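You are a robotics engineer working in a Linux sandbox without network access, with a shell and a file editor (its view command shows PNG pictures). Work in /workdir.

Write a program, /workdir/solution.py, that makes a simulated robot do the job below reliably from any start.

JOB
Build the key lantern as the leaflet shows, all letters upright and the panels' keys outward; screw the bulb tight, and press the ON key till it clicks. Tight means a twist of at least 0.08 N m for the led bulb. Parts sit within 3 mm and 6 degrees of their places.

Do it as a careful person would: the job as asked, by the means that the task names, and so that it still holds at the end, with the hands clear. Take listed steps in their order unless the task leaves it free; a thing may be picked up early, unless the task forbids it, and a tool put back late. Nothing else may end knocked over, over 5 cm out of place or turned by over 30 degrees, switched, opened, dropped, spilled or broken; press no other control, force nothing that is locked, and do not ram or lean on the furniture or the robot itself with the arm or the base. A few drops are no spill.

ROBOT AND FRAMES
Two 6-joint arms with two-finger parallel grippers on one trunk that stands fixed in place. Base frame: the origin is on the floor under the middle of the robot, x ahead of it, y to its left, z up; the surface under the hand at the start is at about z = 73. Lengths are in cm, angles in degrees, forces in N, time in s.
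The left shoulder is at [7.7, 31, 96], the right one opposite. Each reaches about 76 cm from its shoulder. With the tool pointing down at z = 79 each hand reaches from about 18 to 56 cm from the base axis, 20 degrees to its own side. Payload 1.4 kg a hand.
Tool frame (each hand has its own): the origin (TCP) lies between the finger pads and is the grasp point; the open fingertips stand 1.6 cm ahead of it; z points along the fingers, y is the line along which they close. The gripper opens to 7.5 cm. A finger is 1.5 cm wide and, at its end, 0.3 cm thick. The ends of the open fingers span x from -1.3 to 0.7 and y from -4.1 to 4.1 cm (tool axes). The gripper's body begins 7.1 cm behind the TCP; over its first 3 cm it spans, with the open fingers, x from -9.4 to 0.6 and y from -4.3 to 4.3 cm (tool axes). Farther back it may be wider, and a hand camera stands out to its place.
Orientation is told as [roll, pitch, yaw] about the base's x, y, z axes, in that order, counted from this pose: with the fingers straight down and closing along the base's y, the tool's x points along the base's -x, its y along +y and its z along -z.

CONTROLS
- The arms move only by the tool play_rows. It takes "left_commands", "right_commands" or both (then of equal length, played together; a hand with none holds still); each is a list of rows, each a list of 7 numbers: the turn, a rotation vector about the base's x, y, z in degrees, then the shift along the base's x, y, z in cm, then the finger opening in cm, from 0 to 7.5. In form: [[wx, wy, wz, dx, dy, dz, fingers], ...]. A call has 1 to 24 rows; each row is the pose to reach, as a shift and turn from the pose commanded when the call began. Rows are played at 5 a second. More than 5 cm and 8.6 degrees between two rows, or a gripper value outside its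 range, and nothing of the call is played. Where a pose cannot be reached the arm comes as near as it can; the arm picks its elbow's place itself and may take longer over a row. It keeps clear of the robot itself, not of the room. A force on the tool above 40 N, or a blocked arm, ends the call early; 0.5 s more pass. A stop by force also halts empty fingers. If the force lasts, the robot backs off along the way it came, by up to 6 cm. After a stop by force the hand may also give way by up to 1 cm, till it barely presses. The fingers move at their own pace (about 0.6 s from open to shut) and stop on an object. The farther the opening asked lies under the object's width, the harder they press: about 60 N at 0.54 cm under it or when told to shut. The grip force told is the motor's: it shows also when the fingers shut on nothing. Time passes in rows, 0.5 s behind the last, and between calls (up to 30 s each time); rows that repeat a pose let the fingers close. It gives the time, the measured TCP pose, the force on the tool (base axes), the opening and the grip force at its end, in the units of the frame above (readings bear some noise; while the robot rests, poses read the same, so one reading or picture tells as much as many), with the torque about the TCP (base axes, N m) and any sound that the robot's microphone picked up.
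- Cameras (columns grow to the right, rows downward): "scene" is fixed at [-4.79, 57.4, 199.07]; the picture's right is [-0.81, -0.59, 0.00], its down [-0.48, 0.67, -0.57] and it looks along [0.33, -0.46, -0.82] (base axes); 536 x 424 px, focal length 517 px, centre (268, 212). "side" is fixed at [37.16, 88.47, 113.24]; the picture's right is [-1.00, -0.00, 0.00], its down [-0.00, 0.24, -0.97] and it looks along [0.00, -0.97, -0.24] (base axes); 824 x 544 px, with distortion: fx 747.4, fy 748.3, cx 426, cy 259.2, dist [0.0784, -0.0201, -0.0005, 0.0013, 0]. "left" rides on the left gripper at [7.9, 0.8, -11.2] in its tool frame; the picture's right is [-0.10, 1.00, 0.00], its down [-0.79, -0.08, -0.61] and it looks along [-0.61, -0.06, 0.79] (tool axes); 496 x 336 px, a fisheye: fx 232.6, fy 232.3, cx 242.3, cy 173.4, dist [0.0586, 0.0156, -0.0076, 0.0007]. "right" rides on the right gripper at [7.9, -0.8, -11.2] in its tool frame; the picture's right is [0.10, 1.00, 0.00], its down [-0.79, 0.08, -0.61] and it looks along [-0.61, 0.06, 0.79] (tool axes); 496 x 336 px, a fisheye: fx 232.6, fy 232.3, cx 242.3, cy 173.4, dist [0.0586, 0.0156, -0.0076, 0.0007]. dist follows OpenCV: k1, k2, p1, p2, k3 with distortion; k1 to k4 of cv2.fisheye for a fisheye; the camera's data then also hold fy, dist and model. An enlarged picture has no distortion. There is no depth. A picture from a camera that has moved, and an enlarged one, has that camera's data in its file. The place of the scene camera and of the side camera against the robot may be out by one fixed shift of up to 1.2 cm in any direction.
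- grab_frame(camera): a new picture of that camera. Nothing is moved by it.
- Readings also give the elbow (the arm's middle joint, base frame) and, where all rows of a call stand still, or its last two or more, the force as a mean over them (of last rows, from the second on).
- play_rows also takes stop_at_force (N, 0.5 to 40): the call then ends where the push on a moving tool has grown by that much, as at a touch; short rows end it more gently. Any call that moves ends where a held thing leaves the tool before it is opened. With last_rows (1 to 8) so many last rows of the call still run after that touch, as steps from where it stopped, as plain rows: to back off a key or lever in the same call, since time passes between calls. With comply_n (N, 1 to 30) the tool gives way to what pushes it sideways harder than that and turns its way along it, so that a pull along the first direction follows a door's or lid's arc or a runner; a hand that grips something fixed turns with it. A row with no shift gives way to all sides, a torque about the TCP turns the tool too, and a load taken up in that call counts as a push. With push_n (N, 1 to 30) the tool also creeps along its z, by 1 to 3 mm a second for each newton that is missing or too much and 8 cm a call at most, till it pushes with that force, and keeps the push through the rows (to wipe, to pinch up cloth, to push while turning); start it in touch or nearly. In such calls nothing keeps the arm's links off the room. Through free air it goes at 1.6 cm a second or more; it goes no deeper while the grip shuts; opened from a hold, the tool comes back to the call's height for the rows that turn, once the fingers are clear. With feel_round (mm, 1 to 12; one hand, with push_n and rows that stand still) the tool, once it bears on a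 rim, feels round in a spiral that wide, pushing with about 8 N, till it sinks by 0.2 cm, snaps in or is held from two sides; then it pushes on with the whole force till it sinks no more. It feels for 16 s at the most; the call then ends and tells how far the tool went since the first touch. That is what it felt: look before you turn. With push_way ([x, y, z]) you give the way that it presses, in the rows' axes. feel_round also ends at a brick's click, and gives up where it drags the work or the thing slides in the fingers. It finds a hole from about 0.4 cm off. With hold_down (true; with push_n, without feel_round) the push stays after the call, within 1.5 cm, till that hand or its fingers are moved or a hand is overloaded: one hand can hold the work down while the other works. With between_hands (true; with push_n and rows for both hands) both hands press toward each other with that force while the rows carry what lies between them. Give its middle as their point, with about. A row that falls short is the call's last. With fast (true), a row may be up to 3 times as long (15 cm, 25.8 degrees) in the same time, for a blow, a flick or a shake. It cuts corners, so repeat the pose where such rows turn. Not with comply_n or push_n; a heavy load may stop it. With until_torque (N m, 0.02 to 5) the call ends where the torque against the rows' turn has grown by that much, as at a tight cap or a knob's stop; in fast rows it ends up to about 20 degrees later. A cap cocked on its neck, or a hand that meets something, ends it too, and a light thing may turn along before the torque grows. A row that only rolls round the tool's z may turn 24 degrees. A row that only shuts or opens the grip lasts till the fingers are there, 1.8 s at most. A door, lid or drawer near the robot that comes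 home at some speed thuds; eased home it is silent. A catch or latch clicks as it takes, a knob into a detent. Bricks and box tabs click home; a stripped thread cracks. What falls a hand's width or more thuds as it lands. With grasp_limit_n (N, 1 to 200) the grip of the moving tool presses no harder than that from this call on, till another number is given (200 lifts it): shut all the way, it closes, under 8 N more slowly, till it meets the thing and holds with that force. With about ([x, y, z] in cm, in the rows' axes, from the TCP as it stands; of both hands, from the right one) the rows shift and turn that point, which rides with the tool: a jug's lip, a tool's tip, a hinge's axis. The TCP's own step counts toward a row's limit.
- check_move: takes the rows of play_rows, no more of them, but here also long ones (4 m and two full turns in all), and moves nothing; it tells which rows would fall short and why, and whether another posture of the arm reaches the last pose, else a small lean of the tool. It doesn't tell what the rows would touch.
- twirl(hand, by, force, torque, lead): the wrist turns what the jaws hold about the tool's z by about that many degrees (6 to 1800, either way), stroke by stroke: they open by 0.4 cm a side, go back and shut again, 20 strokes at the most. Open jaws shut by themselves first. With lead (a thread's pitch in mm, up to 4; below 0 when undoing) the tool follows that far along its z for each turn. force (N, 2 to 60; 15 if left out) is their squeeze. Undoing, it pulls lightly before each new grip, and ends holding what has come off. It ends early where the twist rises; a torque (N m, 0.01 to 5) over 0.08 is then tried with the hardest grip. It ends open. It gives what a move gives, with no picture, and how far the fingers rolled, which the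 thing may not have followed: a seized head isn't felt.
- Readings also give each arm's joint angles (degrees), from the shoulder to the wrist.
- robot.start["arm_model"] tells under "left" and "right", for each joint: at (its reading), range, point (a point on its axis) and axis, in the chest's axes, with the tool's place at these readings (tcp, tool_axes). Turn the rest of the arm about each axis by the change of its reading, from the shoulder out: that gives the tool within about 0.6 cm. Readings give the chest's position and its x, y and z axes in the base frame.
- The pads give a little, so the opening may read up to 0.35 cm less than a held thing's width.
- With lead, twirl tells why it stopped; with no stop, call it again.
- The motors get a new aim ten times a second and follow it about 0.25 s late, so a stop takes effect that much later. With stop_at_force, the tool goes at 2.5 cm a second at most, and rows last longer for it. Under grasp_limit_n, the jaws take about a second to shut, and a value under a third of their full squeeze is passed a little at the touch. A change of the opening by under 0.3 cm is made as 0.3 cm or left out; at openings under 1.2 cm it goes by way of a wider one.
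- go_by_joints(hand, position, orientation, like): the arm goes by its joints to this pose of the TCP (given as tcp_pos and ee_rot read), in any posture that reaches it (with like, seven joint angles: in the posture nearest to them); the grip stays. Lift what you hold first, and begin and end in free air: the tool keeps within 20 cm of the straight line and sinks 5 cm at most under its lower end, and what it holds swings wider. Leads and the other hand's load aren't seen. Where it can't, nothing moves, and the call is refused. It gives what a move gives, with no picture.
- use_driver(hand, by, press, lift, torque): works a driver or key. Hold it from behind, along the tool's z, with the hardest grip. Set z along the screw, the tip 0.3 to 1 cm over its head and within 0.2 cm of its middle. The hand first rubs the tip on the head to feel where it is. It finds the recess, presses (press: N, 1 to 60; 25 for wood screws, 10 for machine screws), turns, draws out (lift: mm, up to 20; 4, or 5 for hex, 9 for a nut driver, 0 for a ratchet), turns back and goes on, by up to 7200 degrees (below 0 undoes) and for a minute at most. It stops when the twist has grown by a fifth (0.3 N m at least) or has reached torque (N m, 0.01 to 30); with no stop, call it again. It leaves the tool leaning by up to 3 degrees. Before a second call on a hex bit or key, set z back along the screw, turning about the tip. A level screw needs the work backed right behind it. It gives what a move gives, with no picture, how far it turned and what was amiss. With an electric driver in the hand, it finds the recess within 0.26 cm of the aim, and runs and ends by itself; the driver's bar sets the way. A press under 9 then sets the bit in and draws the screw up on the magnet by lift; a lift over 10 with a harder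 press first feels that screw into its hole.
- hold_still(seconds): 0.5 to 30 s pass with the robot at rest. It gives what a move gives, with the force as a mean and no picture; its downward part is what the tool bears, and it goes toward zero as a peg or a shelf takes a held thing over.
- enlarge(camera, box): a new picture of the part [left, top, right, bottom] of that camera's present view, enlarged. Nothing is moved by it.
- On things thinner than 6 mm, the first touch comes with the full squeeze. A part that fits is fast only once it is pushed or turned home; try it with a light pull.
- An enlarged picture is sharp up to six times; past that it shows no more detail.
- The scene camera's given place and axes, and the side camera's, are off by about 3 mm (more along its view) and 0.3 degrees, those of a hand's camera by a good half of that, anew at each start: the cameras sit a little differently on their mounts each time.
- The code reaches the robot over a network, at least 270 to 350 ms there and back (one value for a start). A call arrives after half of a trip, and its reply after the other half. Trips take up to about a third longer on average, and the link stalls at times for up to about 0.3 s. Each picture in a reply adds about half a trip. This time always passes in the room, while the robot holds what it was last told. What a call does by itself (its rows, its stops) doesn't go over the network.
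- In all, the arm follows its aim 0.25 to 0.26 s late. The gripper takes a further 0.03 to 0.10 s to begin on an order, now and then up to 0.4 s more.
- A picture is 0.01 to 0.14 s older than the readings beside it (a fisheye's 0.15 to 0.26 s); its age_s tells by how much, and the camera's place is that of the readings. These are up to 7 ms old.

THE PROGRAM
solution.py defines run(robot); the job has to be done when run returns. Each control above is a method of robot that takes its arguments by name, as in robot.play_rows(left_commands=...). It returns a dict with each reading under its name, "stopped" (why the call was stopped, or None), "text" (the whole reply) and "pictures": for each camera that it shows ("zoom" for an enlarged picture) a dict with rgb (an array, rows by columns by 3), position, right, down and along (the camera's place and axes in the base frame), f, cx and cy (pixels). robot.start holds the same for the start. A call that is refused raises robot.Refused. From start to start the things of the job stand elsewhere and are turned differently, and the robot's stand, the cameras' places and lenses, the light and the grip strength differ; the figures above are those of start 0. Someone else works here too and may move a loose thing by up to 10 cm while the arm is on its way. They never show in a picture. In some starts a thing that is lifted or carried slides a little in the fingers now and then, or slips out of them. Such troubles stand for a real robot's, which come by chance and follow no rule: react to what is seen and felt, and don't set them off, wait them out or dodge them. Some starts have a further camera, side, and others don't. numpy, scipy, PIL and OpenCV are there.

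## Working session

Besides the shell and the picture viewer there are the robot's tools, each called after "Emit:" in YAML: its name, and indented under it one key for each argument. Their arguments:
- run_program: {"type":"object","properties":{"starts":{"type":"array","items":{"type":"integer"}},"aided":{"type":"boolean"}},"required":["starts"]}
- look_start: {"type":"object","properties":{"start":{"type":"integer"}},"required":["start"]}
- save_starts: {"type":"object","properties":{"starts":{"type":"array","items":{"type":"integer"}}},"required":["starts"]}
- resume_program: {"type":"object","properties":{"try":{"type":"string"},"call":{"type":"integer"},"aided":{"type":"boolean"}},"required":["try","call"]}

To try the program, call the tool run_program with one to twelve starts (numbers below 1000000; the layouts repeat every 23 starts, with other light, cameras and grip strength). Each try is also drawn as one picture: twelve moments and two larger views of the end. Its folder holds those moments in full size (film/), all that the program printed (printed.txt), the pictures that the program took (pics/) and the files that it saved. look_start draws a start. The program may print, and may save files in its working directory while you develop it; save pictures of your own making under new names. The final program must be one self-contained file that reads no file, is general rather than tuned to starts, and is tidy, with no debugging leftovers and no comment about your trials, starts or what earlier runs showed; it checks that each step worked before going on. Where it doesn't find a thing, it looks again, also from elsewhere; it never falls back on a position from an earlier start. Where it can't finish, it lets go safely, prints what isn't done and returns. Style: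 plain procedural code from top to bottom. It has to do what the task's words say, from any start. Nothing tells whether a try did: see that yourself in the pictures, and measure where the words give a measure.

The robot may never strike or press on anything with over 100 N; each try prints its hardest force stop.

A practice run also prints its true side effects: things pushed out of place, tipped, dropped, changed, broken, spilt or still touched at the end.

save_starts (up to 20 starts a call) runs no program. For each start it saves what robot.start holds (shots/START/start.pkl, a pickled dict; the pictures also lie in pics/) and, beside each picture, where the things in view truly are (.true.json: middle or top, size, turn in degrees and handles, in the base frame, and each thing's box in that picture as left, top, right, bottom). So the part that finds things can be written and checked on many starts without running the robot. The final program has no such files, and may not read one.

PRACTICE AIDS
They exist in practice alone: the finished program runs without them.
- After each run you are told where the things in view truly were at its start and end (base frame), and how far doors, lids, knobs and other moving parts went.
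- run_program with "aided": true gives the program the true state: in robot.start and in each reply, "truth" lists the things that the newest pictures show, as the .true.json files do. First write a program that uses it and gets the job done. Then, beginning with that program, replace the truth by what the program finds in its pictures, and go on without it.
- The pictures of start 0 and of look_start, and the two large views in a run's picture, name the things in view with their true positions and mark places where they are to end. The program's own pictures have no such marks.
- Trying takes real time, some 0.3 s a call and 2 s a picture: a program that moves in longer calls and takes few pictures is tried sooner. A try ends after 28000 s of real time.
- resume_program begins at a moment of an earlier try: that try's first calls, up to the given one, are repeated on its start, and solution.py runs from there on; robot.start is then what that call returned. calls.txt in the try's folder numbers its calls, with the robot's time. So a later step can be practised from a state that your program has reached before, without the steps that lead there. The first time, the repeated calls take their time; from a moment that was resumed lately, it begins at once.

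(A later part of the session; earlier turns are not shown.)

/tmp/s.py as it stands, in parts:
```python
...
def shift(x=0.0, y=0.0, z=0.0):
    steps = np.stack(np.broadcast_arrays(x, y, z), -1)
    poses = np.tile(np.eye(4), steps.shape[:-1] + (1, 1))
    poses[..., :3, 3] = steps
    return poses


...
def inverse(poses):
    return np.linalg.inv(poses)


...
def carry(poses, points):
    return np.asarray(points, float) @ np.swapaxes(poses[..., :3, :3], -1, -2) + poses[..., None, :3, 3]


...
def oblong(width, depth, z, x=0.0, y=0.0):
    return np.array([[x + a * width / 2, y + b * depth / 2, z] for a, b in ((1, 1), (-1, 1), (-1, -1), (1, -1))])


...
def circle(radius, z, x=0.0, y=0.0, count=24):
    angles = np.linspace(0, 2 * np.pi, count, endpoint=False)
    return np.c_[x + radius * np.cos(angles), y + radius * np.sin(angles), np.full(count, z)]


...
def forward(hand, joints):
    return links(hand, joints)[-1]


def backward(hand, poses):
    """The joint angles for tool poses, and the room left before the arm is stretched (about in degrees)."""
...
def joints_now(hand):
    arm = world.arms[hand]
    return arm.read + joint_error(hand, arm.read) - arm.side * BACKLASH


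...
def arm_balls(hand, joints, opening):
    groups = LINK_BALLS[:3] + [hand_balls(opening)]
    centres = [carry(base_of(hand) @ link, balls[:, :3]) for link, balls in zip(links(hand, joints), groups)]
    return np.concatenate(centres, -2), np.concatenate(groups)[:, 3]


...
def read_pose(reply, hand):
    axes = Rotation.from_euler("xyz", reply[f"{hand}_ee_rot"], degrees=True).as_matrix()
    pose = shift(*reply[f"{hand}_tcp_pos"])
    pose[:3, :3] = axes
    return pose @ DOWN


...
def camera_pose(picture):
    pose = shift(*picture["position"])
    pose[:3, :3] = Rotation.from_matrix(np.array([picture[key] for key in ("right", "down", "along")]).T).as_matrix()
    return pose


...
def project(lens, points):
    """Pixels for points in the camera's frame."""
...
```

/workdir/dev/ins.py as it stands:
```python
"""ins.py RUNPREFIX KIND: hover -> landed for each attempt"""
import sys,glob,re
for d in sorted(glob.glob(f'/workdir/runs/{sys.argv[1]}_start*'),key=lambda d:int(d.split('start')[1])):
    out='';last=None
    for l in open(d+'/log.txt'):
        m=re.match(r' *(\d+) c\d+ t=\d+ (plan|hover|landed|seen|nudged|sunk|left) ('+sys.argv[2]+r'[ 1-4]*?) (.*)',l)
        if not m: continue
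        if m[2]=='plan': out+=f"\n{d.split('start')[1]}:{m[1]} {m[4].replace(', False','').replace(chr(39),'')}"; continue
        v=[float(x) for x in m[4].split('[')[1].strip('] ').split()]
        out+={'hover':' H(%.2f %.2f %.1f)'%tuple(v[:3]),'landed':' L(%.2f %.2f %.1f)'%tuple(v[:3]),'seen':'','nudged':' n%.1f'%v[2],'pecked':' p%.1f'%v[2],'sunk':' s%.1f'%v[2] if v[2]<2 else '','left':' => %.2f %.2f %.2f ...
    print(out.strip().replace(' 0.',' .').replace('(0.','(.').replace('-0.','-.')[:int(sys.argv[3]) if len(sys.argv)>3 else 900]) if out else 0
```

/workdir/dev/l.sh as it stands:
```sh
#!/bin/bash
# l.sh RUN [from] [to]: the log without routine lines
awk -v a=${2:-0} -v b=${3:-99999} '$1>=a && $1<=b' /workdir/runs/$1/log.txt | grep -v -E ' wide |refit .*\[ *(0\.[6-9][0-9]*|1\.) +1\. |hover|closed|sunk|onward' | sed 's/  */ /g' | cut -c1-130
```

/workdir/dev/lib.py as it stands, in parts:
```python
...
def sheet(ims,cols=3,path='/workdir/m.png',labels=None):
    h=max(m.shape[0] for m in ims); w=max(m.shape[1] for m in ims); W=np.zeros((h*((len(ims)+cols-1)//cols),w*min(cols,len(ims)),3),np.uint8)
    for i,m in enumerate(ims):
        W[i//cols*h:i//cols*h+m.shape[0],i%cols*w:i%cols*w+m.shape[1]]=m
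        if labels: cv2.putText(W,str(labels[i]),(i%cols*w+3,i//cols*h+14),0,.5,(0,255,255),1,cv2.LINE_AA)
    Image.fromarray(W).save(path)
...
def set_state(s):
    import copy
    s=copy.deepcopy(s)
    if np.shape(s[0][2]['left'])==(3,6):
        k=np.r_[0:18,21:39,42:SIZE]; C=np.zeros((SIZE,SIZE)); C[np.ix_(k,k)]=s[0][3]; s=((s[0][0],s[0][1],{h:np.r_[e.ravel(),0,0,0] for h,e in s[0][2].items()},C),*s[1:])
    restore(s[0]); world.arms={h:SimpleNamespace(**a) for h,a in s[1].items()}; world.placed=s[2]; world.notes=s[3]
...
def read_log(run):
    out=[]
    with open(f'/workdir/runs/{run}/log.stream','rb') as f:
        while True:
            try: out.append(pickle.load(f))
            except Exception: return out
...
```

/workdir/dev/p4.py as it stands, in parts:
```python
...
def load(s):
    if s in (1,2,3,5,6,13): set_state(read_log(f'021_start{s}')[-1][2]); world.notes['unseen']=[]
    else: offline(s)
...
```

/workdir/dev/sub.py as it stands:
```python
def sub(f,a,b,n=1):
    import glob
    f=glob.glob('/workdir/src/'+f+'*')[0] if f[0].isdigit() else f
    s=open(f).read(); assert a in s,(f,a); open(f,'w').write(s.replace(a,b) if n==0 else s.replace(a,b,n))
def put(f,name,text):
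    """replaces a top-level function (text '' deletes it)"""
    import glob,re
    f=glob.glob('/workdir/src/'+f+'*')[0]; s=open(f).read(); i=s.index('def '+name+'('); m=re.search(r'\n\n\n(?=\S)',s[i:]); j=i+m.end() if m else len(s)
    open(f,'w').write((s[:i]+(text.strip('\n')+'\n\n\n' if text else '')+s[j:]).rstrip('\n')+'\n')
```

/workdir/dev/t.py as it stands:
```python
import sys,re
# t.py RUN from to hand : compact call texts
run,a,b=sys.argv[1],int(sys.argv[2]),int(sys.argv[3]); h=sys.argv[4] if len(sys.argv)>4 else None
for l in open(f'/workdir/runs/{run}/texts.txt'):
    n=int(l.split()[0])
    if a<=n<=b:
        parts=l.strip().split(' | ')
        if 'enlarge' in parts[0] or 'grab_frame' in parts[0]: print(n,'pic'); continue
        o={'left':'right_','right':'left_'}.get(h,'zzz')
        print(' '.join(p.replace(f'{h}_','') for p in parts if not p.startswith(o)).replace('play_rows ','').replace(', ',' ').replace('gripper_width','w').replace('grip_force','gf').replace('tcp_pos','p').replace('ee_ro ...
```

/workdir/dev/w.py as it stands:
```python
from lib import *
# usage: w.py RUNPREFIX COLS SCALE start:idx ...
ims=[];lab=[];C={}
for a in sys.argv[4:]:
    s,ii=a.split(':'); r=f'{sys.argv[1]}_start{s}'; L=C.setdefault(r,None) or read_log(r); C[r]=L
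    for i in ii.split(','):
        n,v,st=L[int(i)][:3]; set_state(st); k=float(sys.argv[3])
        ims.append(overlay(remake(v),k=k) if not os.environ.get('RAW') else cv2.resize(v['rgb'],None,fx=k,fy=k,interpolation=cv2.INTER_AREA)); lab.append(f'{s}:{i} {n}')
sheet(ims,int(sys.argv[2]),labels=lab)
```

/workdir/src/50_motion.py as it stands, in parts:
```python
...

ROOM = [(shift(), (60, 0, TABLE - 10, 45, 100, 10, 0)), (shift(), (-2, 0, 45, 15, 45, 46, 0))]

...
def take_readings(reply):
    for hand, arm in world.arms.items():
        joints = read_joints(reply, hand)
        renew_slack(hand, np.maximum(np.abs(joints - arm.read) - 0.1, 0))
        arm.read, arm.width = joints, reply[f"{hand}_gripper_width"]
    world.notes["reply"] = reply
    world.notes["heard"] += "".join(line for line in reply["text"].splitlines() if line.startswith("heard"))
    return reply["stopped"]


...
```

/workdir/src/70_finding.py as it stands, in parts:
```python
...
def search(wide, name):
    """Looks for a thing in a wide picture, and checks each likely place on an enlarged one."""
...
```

```bash
cd /workdir; awk '$1>=314 && $1<=332' runs/035_start142/log.txt | sed 's/  */ /g' | cut -c1-120; python3 dev/t.py 035_start142 514 524 | cut -c1-200; cd dev; python3 w.py 035 3 0.8 142:319,320,322,326,328,329
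```

```text
314 c507 t=978 plan panel 4 ('left', 15, 9, 25)
315 c511 t=990 refit panel 4 [ 0.79 1. 37.28 34.89 33.44]
316 c513 t=993 refit panel 4 [ 0.82 1. 39.48 36.75 35.68]
317 c515 t=997 closed panel 4 [ 0.34 -0.08 -0.07 0.01 0.28 0.01 -0.27]
318 c517 t=999 refit panel 4 [ 0.84 1. 54.77 50.82 49.75]
319 c517 t=999 onward panel 4 6.0
320 c520 t=1007 refit panel 4 [ 0.82 1. 50.97 48.37 47.04]
321 c520 t=1007 doubt panel 4 [ 0.03 0.02 -1. ]
322 c522 t=1010 swings panel 4 [ 0. -inf 0. -inf -inf]
323 c522 t=1010 second panel 4 [ 0. 0. 0. 0. -0. 0.]
324 c522 t=1010 doubt panel 4 [ 0.03 0.02 -1. ]
325 c523 t=1013 TROUBLE panel 4 the plinth is not as it was
326 c527 t=1020 identify plinth [ 0. -inf 0.]
327 c530 t=1026 identify plinth [0. -inf 0.03]
328 c534 t=1034 wide left 
329 c537 t=1040 wide left 
330 c540 t=1045 wide left 
331 c543 t=1051 wide left 
332 c547 t=1062 wide right 
514 {} [4] t: 995.2 left_p: [52.32 32.9 83.99] left_r: [-3.0 -23.2 92.9] left_force: [-0.2 0.4 0.9] left_torque: [-0.05 0.03 0.01] left_w: 2.03 left_gf: 0.0 right_p: [24.62 -54.54 100.18] right_r: [-9
515 {'grasp_limit_n': 50} [4] t: 996.9 left_p: [52.43 32.9 83.99] left_r: [-3.3 -23.2 93.0] left_force: [-1.6 0.2 -0.3] left_mean force: [-0.3 0.02 -0.17] left_torque: [0.02 -0.02 -0.01] left_w: 0.34 
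516 {} [5] t: 998.7 left_p: [52.35 32.95 87.59] left_r: [-3.2 -23.2 93.0] left_force: [0.5 0.9 -1.9] left_torque: [0.02 0.01 0.01] left_w: 0.34 left_gf: 56.0 right_p: [24.61 -54.5 100.18] right_r: [-9
517 pic
518 {} [8] t: 1002.2 left_p: [52.32 32.94 87.68] left_r: [-3.1 -23.2 93.0] left_force: [0.0 0.4 -1.2] left_torque: [0.02 -0.04 -0.01] left_w: 0.34 left_gf: 56.2 right_p: [24.62 -54.63 100.27] right_r:
519 {} [18] t: 1006.9 left_p: [35.81 8.87 98.93] left_r: [-1.8 -22.9 1.9] left_force: [-0.9 1.3 -2.3] left_torque: [0.0 0.01 0.04] left_w: 0.34 left_gf: 56.0 right_p: [24.58 -54.57 100.18] right_r: [-
520 pic
521 {} [18] t: 1010.0 left_p: [35.85 8.83 98.97] left_r: [-1.8 -23.0 1.9] left_force: [-0.6 1.0 -1.6] left_torque: [0.04 0.0 0.02] left_w: 0.34 left_gf: 56.0 right_p: [28.41 -58.15 100.37] right_r: [-
522 pic
523 {} [19] t: 1012.8 left_p: [35.87 8.82 98.99] left_r: [-1.9 -23.1 1.9] left_force: [-0.8 1.2 -1.7] left_torque: [0.03 0.01 0.04] left_w: 0.34 left_gf: 55.8 right_p: [31.84 -74.57 98.97] right_r: [-
524 {} [16] t: 1016.9 left_p: [21.52 48.56 100.03] left_r: [-2.3 -12.0 52.2] left_force: [1.3 1.0 0.1] left_torque: [0.02 -0.03 0.0] left_w: 0.34 left_gf: 55.9 right_p: [32.17 -75.11 100.27] right_r: Traceback (most recent call last):
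  File "/workdir/dev/w.py", line 8, in <module>
    ims.append(overlay(remake(v),k=k) if not os.environ.get('RAW') else cv2.resize(v['rgb'],None,fx=k,fy=k,interpolation=cv2.INTER_AREA)); lab.append(f'{s}:{i} {n}')
                       ~~~~~~^^^
  File "/workdir/dev/lib.py", line 23, in remake
    return {**v,'image':cv2.GaussianBlur(8*np.sqrt(v['rgb'].astype(np.float32)+4),(0,0),1.0),'maps':{}}
           ^^^^^^^^^^^^^^^^^^^^^^^^^^^^^^^^^^^^^^^^^^^^^^^^^^^^^^^^^^^^^^^^^^^^^^^^^^^^^^^^^^^^^^^^^^^^
TypeError: 'NoneType' object is not a mapping
```

View /workdir/m.png

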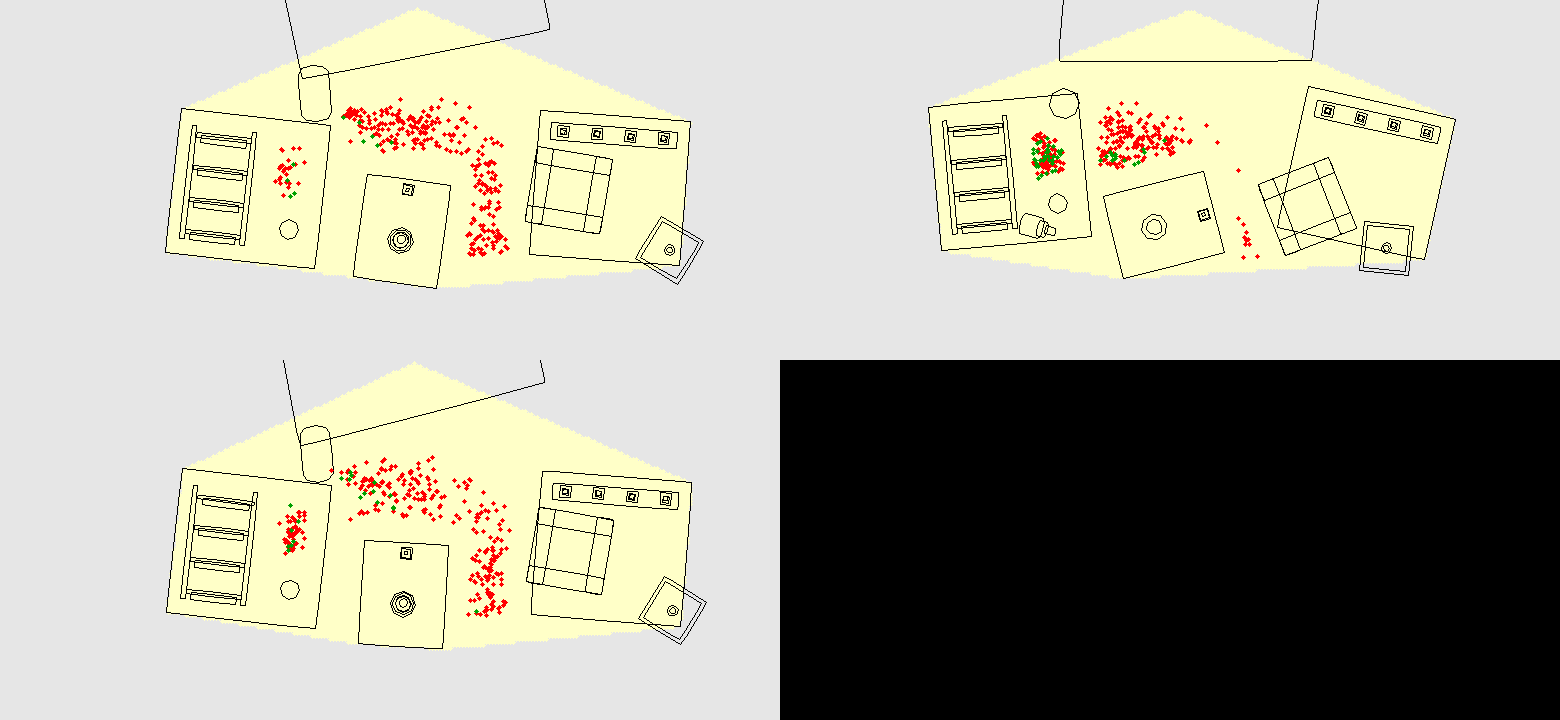

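```bash
cd /workdir; sed -i "s/n,v,st=L\[int(i)\]\[:3\]; set_state(st)/n,v,st=L[int(i)][:3]\n        if v is None: continue\n        set_state(st)/" dev/w.py; python3 dev/t.py 035_start142 486 530 right | grep -v pic | cut -c1-330 | awk '{p=$0; sub(/force:.*w: [0-9.]+ gf: [0-9.]+/,"",p); print p}' | uniq -f 5 | head -30; cd dev; python3 - <<'E'
from lib import *
L=read_log('035_start142')
for i in (300,321,322,325,326):
    set_state(L[i][2]); a=world.arms['right']; print(i,L[i][0],a.aim,a.read,forward('right',a.aim)[:3,3])
E
```

```text
486 {} [24] t: 935.9 p: [27.27 -29.01 103.23] r: [-37.7 7.7 70.5]  right joints allow a turn about the tool's z of: [180.0 -70.0]
487 {} [21] t: 939.9 p: [17.73 -8.59 102.93] r: [-13.1 62.0 -180.0]  right hand out of reach approached as far as the arm can: row 16 (row 16: the arm would meet the robot's body; short by 0.6 cm a
489 {} [24] t: 947.3 p: [28.79 -41.75 102.66] r: [-40.2 -8.6 24.3]  right joints allow a turn about the tool's z of: [160.0 -90.0] the right forearm leant on something up to 17 N
490 {} [18] t: 951.8 p: [24.71 -54.47 99.73] r: [-9.1 -10.0 -79.8]  right joints allow a turn about the tool's z of: [90.0 -160.0]
492 {} [2] t: 954.1 p: [24.75 -54.51 99.71] r: [-9.1 -10.1 -79.8]  left joints allow a turn about the tool's z of: [70.0 -170.0]
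493 {} [2] t: 955.3 p: [24.74 -54.5 99.71] r: [-9.1 -10.1 -79.8]  left joints allow a turn about the tool's z of: [70.0 -170.0]
494 {} [2] t: 956.6 p: [24.74 -54.5 99.7] r: [-9.1 -10.1 -79.8]  left joints allow a turn about the tool's z of: [70.0 -170.0]
496 {} [2] t: 958.8 p: [24.74 -54.5 99.69] r: [-9.1 -10.1 -79.8]  left joints allow a turn about the tool's z of: [70.0 -170.0]
497 {} [2] t: 960.1 p: [24.74 -54.49 99.68] r: [-9.1 -10.1 -79.8]  left joints allow a turn about the tool's z of: [70.0 -170.0]
498 {} [14] t: 963.8 p: [24.72 -54.51 99.66] r: [-9.1 -10.0 -79.8]  left joints allow a turn about the tool's z of: [70.0 -170.0]
500 {} [6] t: 966.9 p: [24.72 -54.51 99.65] r: [-9.1 -10.0 -79.8]  left joints allow a turn about the tool's z of: [70.0 -170.0]
501 {} [6] t: 968.9 p: [24.72 -54.5 99.64] r: [-9.1 -10.0 -79.8]  left joints allow a turn about the tool's z of: [70.0 -170.0]
502 {} [6] t: 971.0 p: [24.71 -54.5 99.63] r: [-9.1 -10.0 -79.8]  left joints allow a turn about the tool's z of: [70.0 -170.0]
503 {} [8] t: 973.4 p: [24.71 -54.5 99.62] r: [-9.2 -10.0 -79.8]  left joints allow a turn about the tool's z of: [70.0 -170.0]
504 {} [2] t: 974.7 p: [24.71 -54.49 99.61] r: [-9.2 -10.0 -79.8]  left joints allow a turn about the tool's z of: [70.0 -170.0]
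505 {'grasp_limit_n': 200} [4] t: 976.4 p: [24.71 -54.49 99.61] r: [-9.2 -10.0 -79.8]  left joints allow a turn about the tool's z of: [70.0 -170.0]
506 {} [5] t: 978.2 p: [24.74 -54.48 99.58] r: [-9.2 -10.0 -79.8]  left joints allow a turn about the tool's z of: [70.0 -170.0]
508 {} [8] t: 981.9 p: [24.54 -54.55 100.23] r: [-9.3 -12.2 -79.3]  right joints allow a turn about the tool's z of: [90.0 -150.0]
509 {} [24] t: 987.7 p: [24.61 -54.59 100.2] r: [-9.2 -12.3 -79.0]  left joints allow a turn about the tool's z of: [190.0 -50.0]
510 {} [8] t: 990.2 p: [24.62 -54.57 100.19] r: [-9.2 -12.3 -79.0]  left joints allow a turn about the tool's z of: [220.0 -20.0]
512 {} [3] t: 992.6 p: [24.62 -54.55 100.19] r: [-9.2 -12.2 -78.9]  left joints allow a turn about the tool's z of: [220.0 -20.0]
514 {} [4] t: 995.2 p: [24.62 -54.54 100.18] r: [-9.2 -12.2 -78.9]  left joints allow a turn about the tool's z of: [220.0 -20.0]
515 {'grasp_limit_n': 50} [4] t: 996.9 p: [24.61 -54.51 100.19] r: [-9.2 -12.2 -78.9]  left joints allow a turn about the tool's z of: [220.0 -20.0]
516 {} [5] t: 998.7 p: [24.61 -54.5 100.18] r: [-9.2 -12.2 -78.9]  left joints allow a turn about the tool's z of: [220.0 -20.0]
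518 {} [8] t: 1002.2 p: [24.62 -54.63 100.27] r: [-9.2 -12.1 -79.3]  right joints allow a turn about the tool's z of: [90.0 -150.0]
519 {} [18] t: 1006.9 p: [24.58 -54.57 100.18] r: [-9.2 -12.0 -79.1]  left joints allow a turn about the tool's z of: [160.0 -80.0]
521 {} [18] t: 1010.0 p: [28.41 -58.15 100.37] r: [-10.8 -12.3 -92.6]  right hand out of reach approached as far as the arm can: row 3 (row 3: joint 4 at its end (1 is at the shoulder); short by
523 {} [19] t: 1012.8 p: [31.84 -74.57 98.97] r: [-0.5 -32.6 -112.6]  right hand out of reach approached as far as the arm can: row 5 (row 5: joint 4 at its end (1 is at the shoulder); short by 4.1 c
524 {} [16] t: 1016.9 p: [32.17 -75.11 100.27] r: [2.5 -34.1 -114.4]  left joints allow a turn about the tool's z of: [120.0 -120.0]
525 {} [24] t: 1018.3 p: [32.14 -75.08 100.26] r: [2.4 -34.1 -114.4]  right hand out of reach approached as far as the arm can: row 1 (row 1: joint 4 at its end (1 is at the shoulder); short by 4.
300 doubt panel 3 [105.4   16.68 108.29  83.01 154.02 -83.27] [104.64 -18.   137.8   60.87 152.77 -83.9 ] [ 14.93   1.08 102.9 ]
321 doubt panel 4 [-44.72  -7.56 106.34  72.78  91.66   7.02] [-49.41  10.9   86.99  76.28 103.91  29.96] [ 22.29 -46.05  99.94]
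322 swings panel 4 [12.28 45.09 66.42 84.27 33.71 36.51] [-48.62  26.95  65.06  87.12 106.48  45.79] [40.23 -6.91 98.29]
325 TROUBLE panel 4 [-44.72  -7.55 106.33  72.8   91.66   7.02] [-54.88  57.15  18.07  86.42 117.4   53.38] [ 22.28 -46.05  99.94]
326 identify plinth [28.57 14.65 96.37 59.53 72.07 66.04] [-61.61   9.92  94.21  57.   111.23  28.78] [32.94 -5.15 96.37]
```

```bash
cd /workdir; grep -H -o -E "^[0-9]+ |(out of reach.{0,200}|the (left|right) [a-z ]* leant.{0,40})" runs/03[235]*/texts.txt | awk -F: '/:[0-9]+ $/{n=$2;next}{print substr($1,6,12),n,$2,$3,$4}' | sed 's/out of reach.*row \([0-9]*\) (row/row/' | cut -c1-190 | awk '{c[$1]++; if(c[$1]<=4)print}'; cat runs/03[235]*/texts.txt | tr '|' '\n' | sed 's/[-0-9.]\+/N/g' | grep -v -E "^N |^ *(left|right)_|^ t:" | cut -c1-70 | sort | uniq -c | sort -rn | head -40
```

```text
032_start117 963  row 8  joint 4 at its end (1 is at the shoulder); short by 3.1 cm and 4.0 degrees) | right joints allow a turn about the tool's z of
035_start142 487  row 16  the arm would meet the robot's body; short by 0.6 cm and 2.0 degrees) | right joints allow a turn about the tool's z of
035_start142 489  the right forearm leant on something, up to 17 N  
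035_start142 521  row 3  joint 4 at its end (1 is at the shoulder); short by 0.9 cm and 3.0 degrees) | right joints allow a turn about the tool's z of
035_start142 523  row 5  joint 4 at its end (1 is at the shoulder); short by 4.1 cm and 7.0 degrees) | right joints allow a turn about the tool's z of
035_start145 496  row 18  the arm would meet the robot's body; short by 3.7 cm and 4.0 degrees) | right joints allow a turn about the tool's z of
035_start145 498  row 3  joint 4 at its end (1 is at the shoulder); short by 2.3 cm and 4.0 degrees) | right joints allow a turn about the tool's z of
035_start145 499  row 1  joint 4 at its end (1 is at the shoulder); short by 1.0 cm and 6.0 degrees) | right joints allow a turn about the tool's z of
035_start145 518  row 2  joint 6 at its end (1 is at the shoulder); short by 1.2 cm and 7.0 degrees) | right joints allow a turn about the tool's z of
   4974  right joints allow a turn about the tool's z of: [N, N]
   3621  left joints allow a turn about the tool's z of: [N, N]
    122  right joints allow a turn about the tool's z of: [N, N] 
     58  left joints allow a turn about the tool's z of: [N, N] 
     56  stops so far: N, the hardest at N N
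     56  right hand out of reach, approached as far as the arm can: row N (row
     43  stops so far: N
     33  stopped in row N (left hand): the torque grew by the amount asked; th
     22  stopped in row N (right hand): the torque grew by the amount asked; t
     21  heard: snap
      2  the right forearm leant on something, up to N N
      2  stopped in row N (left hand): the held thing left the tool; the comma
      1  stops so far: N, the hardest at N N 
      1  stops so far: N 
      1  stopped in row N (right hand): the force on the tool passed its limit
      1  stopped in row N (right hand): the arm was blocked; the commanded pos
      1  heard: thud
```

View /workdir/start0/pics/000_side.png

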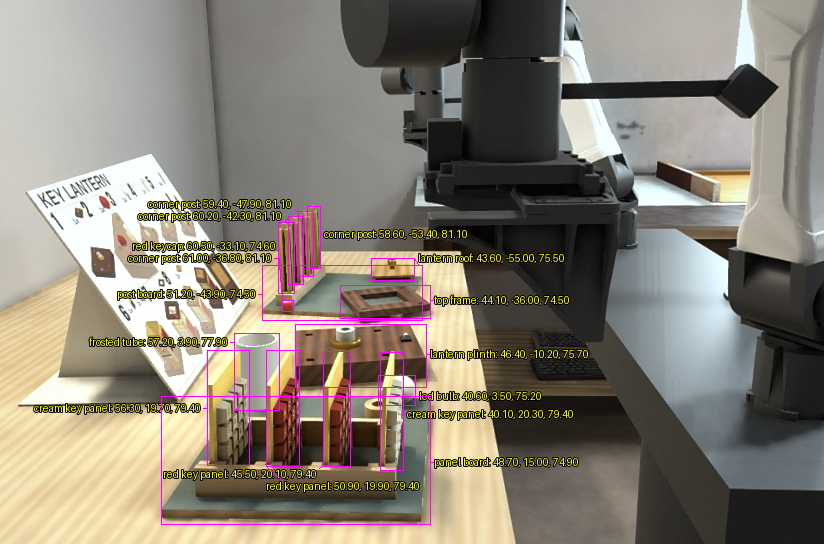

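```bash
cd /workdir/dev; python3 - <<'E'
from lib import *
ims=[]
for s in (1,2,3,5):
    st=pickle.load(open(f'/workdir/shots/{s}/start.pkl','rb')); p=st['pictures']['scene']; im=p['rgb'].copy(); T=inverse(camera_pose(p))
    def line(P,c): cv2.polylines(im,[np.int32(project(p,carry(T,P)))],True,c,1)
    line(oblong(30,90,91,-2,0),(0,255,0))
    for z in (91,110,130): line(circle(3,z,0,0),(255,0,0))
    ims.append(im)
sheet(ims,2)
E
```

```text
(no output)
```

View /workdir/m.png

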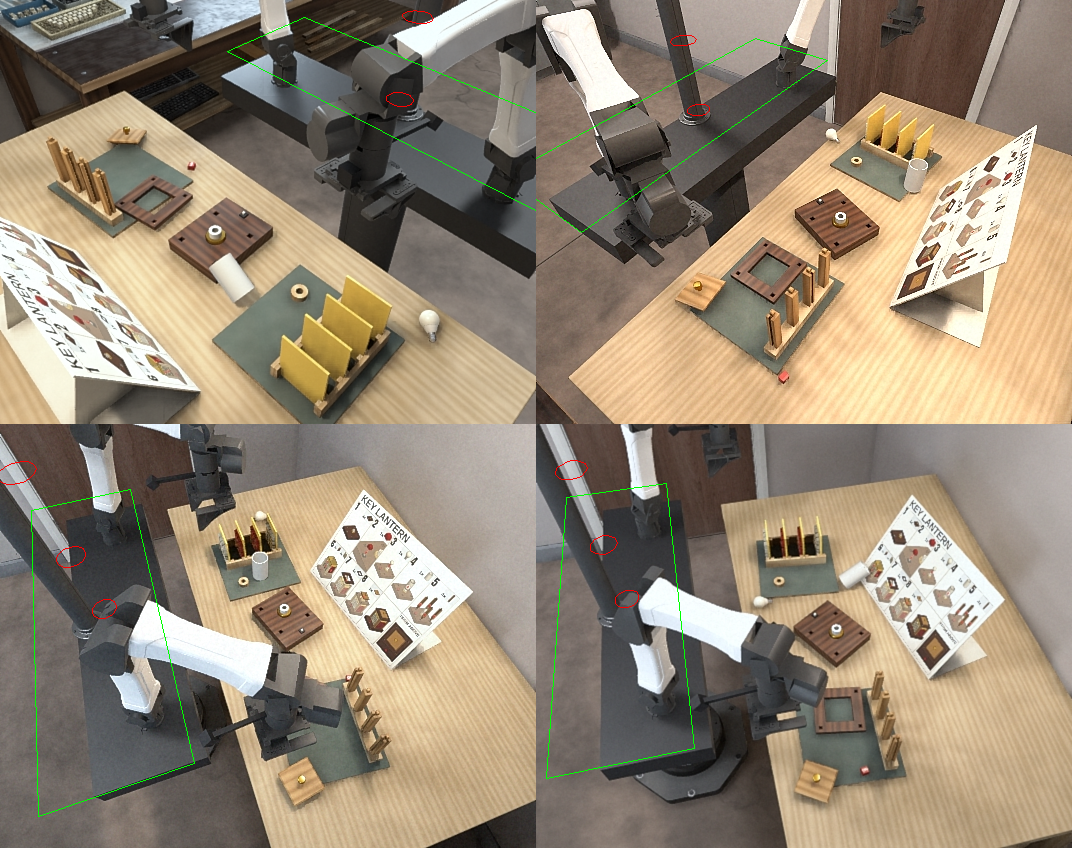

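```bash
cd /workdir; grep -E "^496 " runs/035_start145/texts.txt | tr '|' '\n' | grep -E "right_tcp|right_ee|reach" ; grep -E "^487 " runs/035_start142/texts.txt | tr '|' '\n' | grep -E "reach"; cd dev; python3 - <<'E'
from lib import *
import re
for run,c in (('035_start142',487),('035_start145',496)):
    L=read_log(run); l=[x for x in open(f'../runs/{run}/texts.txt') if x.startswith(f'{c} ')][0]
    rep={k:eval(re.search(k+r': (\[.*?\])',l)[1]) for k in('right_tcp_pos','right_ee_rot')}
    e=[e for e in L if e[2][3]['calls']>c][0]; set_state(e[2]); q=backward('right',read_pose(rep,'right'))[0]; print(e[0],q,world.arms['right'].aim)
    C,r=arm_balls('right',q,7.5); d=norm(C[:,:2]-(-4,0),axis=1)-r; print('pole',d.min(),C[d.argmin()])
    C2,r2=arm_balls('left',joints_now('left'),7.5); print('other',(norm(C[:,None]-C2,axis=2)-r[:,None]-r2).min(), 'own',(norm(C[12:,None]-C[:3],axis=2)-r[12:,None]-r[:3]).min(),(norm(C[12:]-(6,-30,93),axis=1)-r[12:]).min())
E
```

```text
 right_tcp_pos: [17.49, -8.89, 106.15] 
 right_ee_rot: [21.0, 55.8, -148.5] 
 right hand out of reach, approached as far as the arm can: row 18 (row 18: the arm would meet the robot's body; short by 3.7 cm and 4.0 degrees) 
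 right hand out of reach, approached as far as the arm can: row 16 (row 16: the arm would meet the robot's body; short by 0.6 cm and 2.0 degrees) 
swings panel 3 [104.73 -17.57 137.72  59.77 152.79 -83.21] [105.4   16.68 108.29  83.01 154.02 -83.27]
pole 2.6562021726456417 [ -2.64  -5.9  107.05]
other 9.265436688755678 own 11.973195548898424 14.583064902004173
swings panel 3 [104.43 -14.6  125.39  81.68 147.49 -89.  ] [104.57  17.44 104.96  81.96 149.12 -89.06]
pole 3.6641340652695393 [  0.18  -5.7  110.17]
other 7.048673946356123 own 9.317324466254059 15.989859887037833
```

```bash
cd /workdir/dev; cat > /tmp/e.py <<'E'
from sub import *
sub('50','''ROOM = [(shift(), (60, 0, TABLE - 10, 45, 100, 10, 0)), (shift(), (-2, 0, 45, 15, 45, 46, 0))]''','''ROOM = [(shift(), bounds) for bounds in (  # the table, the robot's trunk and its mast
    (60, 0, TABLE - 10, 45, 100, 10, 0), (-2, 0, 45, 15, 45, 46, 0), (-4, 0, 140, 0, 0, 60, 7))]''')
sub('50','''    return reply["stopped"]
''','''    return reply["stopped"] or ("out of reach" if "out of reach" in reply["text"] else None)
''')
E
PYTHONPATH=. python3 /tmp/e.py; cd ..; grep -E "stroke|TROUBLE|left bulb" runs/035_start143/log.txt runs/035_start148/log.txt -h | grep bulb | cut -c1-100;  dev/l.sh 035_start143 126 175
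```

```text
112 c194 t=347 left bulb [ 0.03  0.03  0.07 -0.    0.   -0.01]
114 c201 t=369 stroke bulb [  0.02 175.71   0.01   0.  ]
116 c208 t=387 stroke bulb [ -0.08 175.57   0.04   0.  ]
118 c217 t=408 stroke bulb [ -0.21 175.6    0.03   0.  ]
120 c224 t=422 TROUBLE bulb the bulb is not tight
124 c236 t=444 stroke bulb [ -0.34 175.65   0.04   0.  ]
126 c245 t=464 stroke bulb [ -0.5  175.71   0.05   0.  ]
128 c254 t=485 stroke bulb [ -0.63 175.86   0.04   0.  ]
130 c264 t=505 stroke bulb [-0.78 57.21   inf  0.3 ]
 87 c157 t=283 left bulb [ 0.02 -0.01  0.05 -0.   -0.   -0.  ]
 89 c164 t=304 stroke bulb [  0.13 176.19   0.03   0.  ]
 91 c172 t=323 stroke bulb [ -0.02 175.69   0.02   0.  ]
 93 c179 t=342 stroke bulb [ -0.15 175.62   0.04   0.  ]
 95 c186 t=360 stroke bulb [ -0.29 175.79   0.05   0.  ]
 97 c193 t=378 stroke bulb [ -0.43 175.5    0.05   0.  ]
 99 c200 t=396 stroke bulb [ -0.54 175.61   0.08   0.  ]
101 c209 t=412 stroke bulb [-0.68 26.42   inf   inf]
103 c218 t=424 stroke bulb [-0.72  3.3    inf   inf]
105 c226 t=436 stroke bulb [-0.7   4.58   inf  0.28]
107 c234 t=447 stroke bulb [-0.71  2.18   inf  0.26]
109 c243 t=459 stroke bulb [-0.71  2.63   inf   inf]
111 c252 t=471 stroke bulb [-0.72 24.28   inf   inf]
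113 c260 t=482 stroke bulb [-0.73  4.5    inf  0.21]
114 c264 t=489 TROUBLE bulb the bulb is not tight
118 c279 t=521 stroke bulb [-0.72  2.93   inf   inf]
120 c288 t=534 stroke bulb [-0.73  3.54   inf  0.23]
122 c298 t=547 stroke bulb [-0.72  3.07   inf  0.3 ]
124 c306 t=557 stroke bulb [-0.73  4.02   inf  0.24]
126 c315 t=570 stroke bulb [-0.72  2.84   inf  0.19]
128 c325 t=584 stroke bulb [-0.75  2.73   inf  0.25]
126 c245 t=464 stroke bulb [ -0.5 175.71 0.05 0. ]
128 c254 t=485 stroke bulb [ -0.63 175.86 0.04 0. ]
130 c264 t=505 stroke bulb [-0.78 57.21 inf 0.3 ]
131 c267 t=511 DONE bulb 
132 c267 t=511 plan tube ('left', 147, 28, 35)
138 c281 t=539 TROUBLE tube the left hand finds no place for the tube
140 c292 t=557 identify tube [ 0.9 22.69 1. ]
141 c294 t=561 identify tube [ 0.64 10.1 1. ]
142 c296 t=565 identify tube [ 0.82 19.49 1. ]
143 c300 t=576 identify plinth [ 0.78 65.32 1. ]
144 c300 t=576 plan tube ('left', 149, 24, 36)
145 c303 t=586 refit tube [ 0.81 4. 16.06 16.57 16.25]
150 c313 t=600 TROUBLE tube the left hand finds no place for the tube
152 c324 t=617 identify tube [ 0.93 15.35 1. ]
153 c326 t=621 identify tube [ 0.95 16.24 1. ]
154 c329 t=632 identify plinth [ 0.81 64.68 1. ]
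155 c329 t=632 plan tube ('left', 178, 26, 41)
156 c332 t=642 refit tube [ 0.28 12. -11.43 -11.12 -9.48]
157 c332 t=642 TROUBLE tube the tube is not as it was
158 c334 t=647 identify tube [0.6 7.91 0.25]
159 c336 t=651 identify tube [0.59 7.16 0.25]
163 c344 t=665 identify tube [0.63 7.51 0.38]
165 c347 t=670 identify tube [0.53 4.03 0. ]
167 c351 t=680 identify tube [ 0.87 16.86 1. ]
168 c353 t=687 identify tube [ 0.99 17.19 1. ]
169 c355 t=693 identify plinth [ 0.73 56.41 1. ]
170 c355 t=693 TROUBLE tube no way to bring the tube to its place
171 c357 t=697 identify tube [ 0.86 21.99 1. ]
172 c359 t=702 identify plinth [ 0.81 73.67 1. ]
173 c359 t=702 TROUBLE tube no way to bring the tube to its place
174 c361 t=707 identify tube [ 0.86 21.79 1. ]
175 c363 t=712 identify plinth [ 0.78 64.27 1. ]
```

```bash
cd /workdir; python3 dev/t.py 035_start143 221 224 right | cut -c1-250 | grep -o -E "^[0-9]+ \{[^}]*\} \[[0-9]+\] t: [0-9.]+| w: [0-9.]+ gf: [0-9.]+" | paste - - ; dev/l.sh 035_start145 44 60;  dev/l.sh 035_start145 324 340; dev/l.sh 035_start146 64 100
```

```text
221 {} [2] t: 416.9	 w: 5.16 gf: 0.1
222 {'grasp_limit_n': 16} [4] t: 418.6	 w: 3.98 gf: 0.1
223 {'grasp_limit_n': 200} [4] t: 420.2	 w: 5.21 gf: 0.1
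224 {} [6] t: 422.2	 w: 5.21 gf: 0.0
 45 c91 t=166 identify plinth [ 0.71 48.2 1. ]
 46 c93 t=171 identify plinth [ 0.79 57.37 1. ]
 47 c93 t=171 DONE plinth 
 48 c93 t=171 plan keycap ('right', 116, 99, 33)
 49 c96 t=179 refit keycap [ 0.7 12. 2.51 2.6 4.67]
 50 c96 t=179 TROUBLE keycap the right arm cannot reach
 51 c99 t=186 identify keycap [0.71 5.74 1. ]
 52 c101 t=190 identify keycap [0.69 5.71 1. ]
 53 c103 t=196 identify plinth [ 0.75 51.86 1. ]
 54 c103 t=196 plan keycap ('right', 141, 72, 40)
 58 c115 t=214 refit keycap [ 0.76 12. 2.25 2.41 3.37]
 60 c115 t=214 stopover keycap [ 46.09 -39.48 74.35 70.06]
324 c570 t=1036 left panel 4 [0.01 0. 0.03 0. 0.15 0.12]
325 c570 t=1036 DONE panel 4 
326 c570 t=1036 plan frame ('right', 15, 11, 6)
328 c581 t=1072 refit frame [ 0.66 4. -1.48 23.6 23. ]
330 c587 t=1094 TROUBLE frame the fingers missed the frame
331 c590 t=1098 identify frame [ 0.67 17.5 0.97]
332 c592 t=1101 identify frame [ 0.73 25.88 0.94]
333 c594 t=1104 identify plinth [ 0.73 54.38 0.72]
334 c594 t=1104 plan frame ('right', 13, 8, 1)
335 c597 t=1110 TROUBLE frame the right arm was stopped: stopped in row 6 (right hand): the force on the tool passed its limit at 
336 c600 t=1114 identify frame [ 0.88 35.97 1. ]
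337 c602 t=1118 identify plinth [ 0.69 145.82 0.81]
338 c604 t=1124 identify plinth [ 0.71 148.59 0.94]
339 c604 t=1124 plan frame ('right', 18, 12, 1)
340 c607 t=1132 refit frame [ 0.8 12. 22.75 22.69 23.33]
 64 c126 t=226 plan bulb ('left', 117, 26, 8)
 70 c136 t=248 stopover bulb [ 51.75 13.6 75.72 127.3 ]
 71 c138 t=256 refit bulb [0.83 4. 4.27 4.31 3.65]
 72 c142 t=263 TROUBLE bulb the left arm cannot reach
 73 c145 t=267 identify bulb [0.86 7.66 1. ]
 74 c149 t=278 identify plinth [ 0.79 65.92 1. ]
 75 c149 t=278 plan bulb ('left', 26, 18, 42)
 82 c164 t=310 doubt bulb [ 0.5 0.59 -0.81]
 84 c169 t=316 refit bulb [ 0.86 12. 0.63 2.01 2.5 ]
 86 c173 t=323 landed bulb [ 0.29 0.15 0.53 -0.45 -0.95 -0.41]
 88 c174 t=323 seen bulb [ 0.31 0.12 0.59 -1.13 -0.52 -0.24]
 90 c176 t=326 doubt bulb [ 0.1 -0.95 -0.3 ]
 92 c178 t=329 TROUBLE bulb the left arm cannot reach
 93 c181 t=338 refit bulb [0.82 4. 2.59 2.89 2.67]
 94 c190 t=357 identify bulb [0.83 7.18 1. ]
 95 c192 t=360 identify bulb [0.84 7.19 1. ]
 96 c196 t=374 identify plinth [ 0.75 60.45 1. ]
 97 c196 t=374 plan bulb ('left', 28, 16, 52)
```

```bash
cd /workdir; python3 dev/ins.py 035 bulb 400; python3 dev/ins.py 035 panel 1500 | grep -E "H.*H|^144"; python3 dev/ins.py 035 post 1000 | grep -E "H.*H| n[0-9]"
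```

```text
141:76 (left, 21, 15, 42) H(.00 .06 1.0) L(-.08 .03 .1) s0.1 => -.05 .01 .05
142:73 (left, 36, 24, 19) H(.17 -.36 1.2) L(.17 -.19 .5) H(.10 -.07 .9) L(.33 -.52 .2) s0.2 => .08 .05 -.05
143:93 (right, 28, 17, 18) H(-.04 .10 1.2) L(.06 .13 -.1) s-.1 => .03 .03 .07
144:67 (left, 35, 17, 10) H(-.01 -.07 .9) L(.02 .03 .1) s0.2 => -.00 -.05 .03
145:88 (left, 38, 24, 39) H(.03 .05 1.0) L(.02 -.02 -.1) s-.1 => .01 .02 .02
146:64 (left, 117, 26, 8)
146:75 (left, 26, 18, 42) H(.01 .07 .9) L(.29 .15 .5)
146:97 (left, 28, 16, 52) H(.32 .31 .8) L(-.08 -.03 .1) s0.1 => -.01 .00 .02
147:78 (right, 23, 18, 42) H(.06 -.04 1.0) L(-.11 -.02 -.3) s-.1 => -.01 -.03 .06
148:65 (left, 38, 23, 30) H(.01 .05 1.0) L(-.09 .01 -.0) s-.0 => .02 -.01 .05
141:194 1 (left, 39, 13, 10) H(-.10 .10 12.7) L(-.35 -.57 11.4) n11.3 n11.3 H(-.09 -.21 13.1) L(.11 .10 10.4) s1.4 s0.1 => -.03 .00 .03
141:263 3 (left, 19, 11, 20) H(-.10 -.01 12.7) L(-.00 .13 10.3) s1.6 s0.6 s0.6 s0.6 H(.00 .02 12.8) L(.22 .26 10.3) s1.0 s0.0 => -.00 .04 .07
142:249 2 (left, 17, 8, 30) H(-.09 -.06 12.7) L(.07 -.09 11.1) n11.2 n11.2 H(-.10 -.01 12.8) L(-.06 .21 10.2) s1.4 s-.1 => .03 -.06 .01
144:225 1 (left, 46, 9, 20) H(-.07 -.19 12.7) L(-.02 .14 11.2) n11.3 n11.2 H(.09 .36 12.0) L(-.16 .16 11.2) n11.3 n11.3 H(.04 .15 12.6) L(-.27 -.10 11.1) n11.2 n8.1 s0.2 s-.0 => .01 -.03 .03
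144:287 2 (left, 19, 11, 30) H(-.04 .30 12.8) L(.26 .05 11.3) n11.4 n11.4 H(-.04 .14 12.8) L(.32 .05 11.3) n11.3 n11.5 H(.31 .19 12.6) L(-.18 .12 11.3) n11.4 n11.2 H(-.01 -.09 12.9) L(.26 .32 10.7) s0.8 s0.0 => .00 .04 .07
144:357 3 (left, 43, 13, 25) H(-.21 .07 13.4) L(.15 .06 11.3) n11.5 n11.4 H(.55 .37 12.2) L(-.21 -.13 11.4) n11.3 n11.3 H(-.15 .07 12.9) L(-.11 -.02 11.3) n11.4 n11.4 H(-.06 .05 12.9) L(-.19 -.05 11.4) n11.3 n11.3 H(.07 .17 12.9) L(-.31 -.20 12.6) H(.03 .26 12.7) L(-.35 -.14 12.5) H(.13 .08 12.7) L(.13 -.01 11.2) n11.3 n10.2 s0.0 => -.01 .01 .01
144:475 4 (left, 49, 41, 36) H(-.13 -.03 12.8) L(.09 .22 11.2) n11.4 n11.2 H(.05 .18 12.6) L(.23 .25 11.2) n11.4 n11.3 H(.40 .34 12.2) L(.10 .34 11.3) n11.3 n11.0 H(.20 .18 12.8) L(-.05 .22 11.1) n11.3 n11.3 H(.39 .31 11.9) L(.24 .15 10.3) s1.7 s0.1 => -.01 .04 .10
146:303 4 (left, 43, 35, 36) H(-.10 -.22 12.9) L(-.31 -.40 12.3) H(-.00 .01 13.0) L(.33 .29 10.9) n11.1 n11.1 H(-.06 -.09 13.0) L(-.36 -.38 12.1) H(.00 .08 12.8) L(-.38 -.19 12.3) H(-.13 -.16 12.7) L(-.41 -.30 10.7) H(-.23 .09 12.8) L(-.63 .09 11.3) n10.4 s0.1 => -.02 .05 .06
147:282 4 (left, 50, 17, 10) H(-.62 -.26 13.6) L(.06 -.63 11.3) n11.2 n11.4 H(-.32 -.35 13.6) L(-.08 -.37 11.3) n11.3 n12.0 H(-.10 -.56 13.2) L(-.22 -.50 11.4) n11.3 n9.8 s1.6 s-.0 => -.01 -.06 .05
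142:135 1 (right, 15, 7, 36) H(.13 -.28 2.5) L(-.00 .57 2.0) n2.0 n2.0 H(-.02 -.08 2.4) L(.25 .05 1.1) s-.1 => .00 .12 -.09
142:171 2 (right, 10, 5, 23) H(.15 -.10 2.6) L(.13 -.17 2.1) n2.0 n1.6 s0.0 => -.01 -.02 .06
144:118 1 (right, 14, 8, 35) H(.09 .06 2.3) L(.05 -.18 1.7) n0.9 s-.2 => .01 -.06 -.02
144:153 3 (right, 15, 8, 35) H(-.06 .08 2.3) L(-.06 .18 1.9) n2.0 n1.7 H(.01 .04 2.4) L(.16 .19 1.6) n1.6 n0.8 s-.2 => .13 .04 -.05
144:192 4 (right, 14, 7, 35) H(-.16 .36 2.1) L(.14 .12 1.9) n1.0 H(-.30 .46 2.4) L(.02 -.16 1.1) s-.1 => .01 .03 -.07
145:158 2 (right, 8, 5, 16) H(.36 .20 2.5) L(-.28 -.31 1.9) n2.0 n1.9 H(-.03 -.13 2.5) L(.00 .05 .8) s-.0 => .03 .00 -.03
145:191 3 (right, 9, 4, 18) H(-.03 -.01 2.5) L(-.03 -.31 1.8) n1.9 n0.6 s-.3 => .06 -.00 -.09
146:151 1 (right, 14, 7, 36) H(.03 .01 2.4) L(.05 .01 1.6) n1.1 s-.1 => .02 .03 -.01
146:170 2 (right, 14, 7, 35) H(.03 -.02 2.4) L(-.12 -.09 1.9) n1.0 s-.1 => .02 -.06 -.00
146:189 3 (right, 13, 7, 29) H(-.04 -.11 2.5) L(.09 -.17 1.7) n0.8 s-.2 => -.00 -.11 -.12
148:194 4 (right, 16, 8, 42) H(-.20 -.09 2.5) L(.24 .06 2.0) n1.7 n1.4 s0.0 => -.04 .05 .00
```

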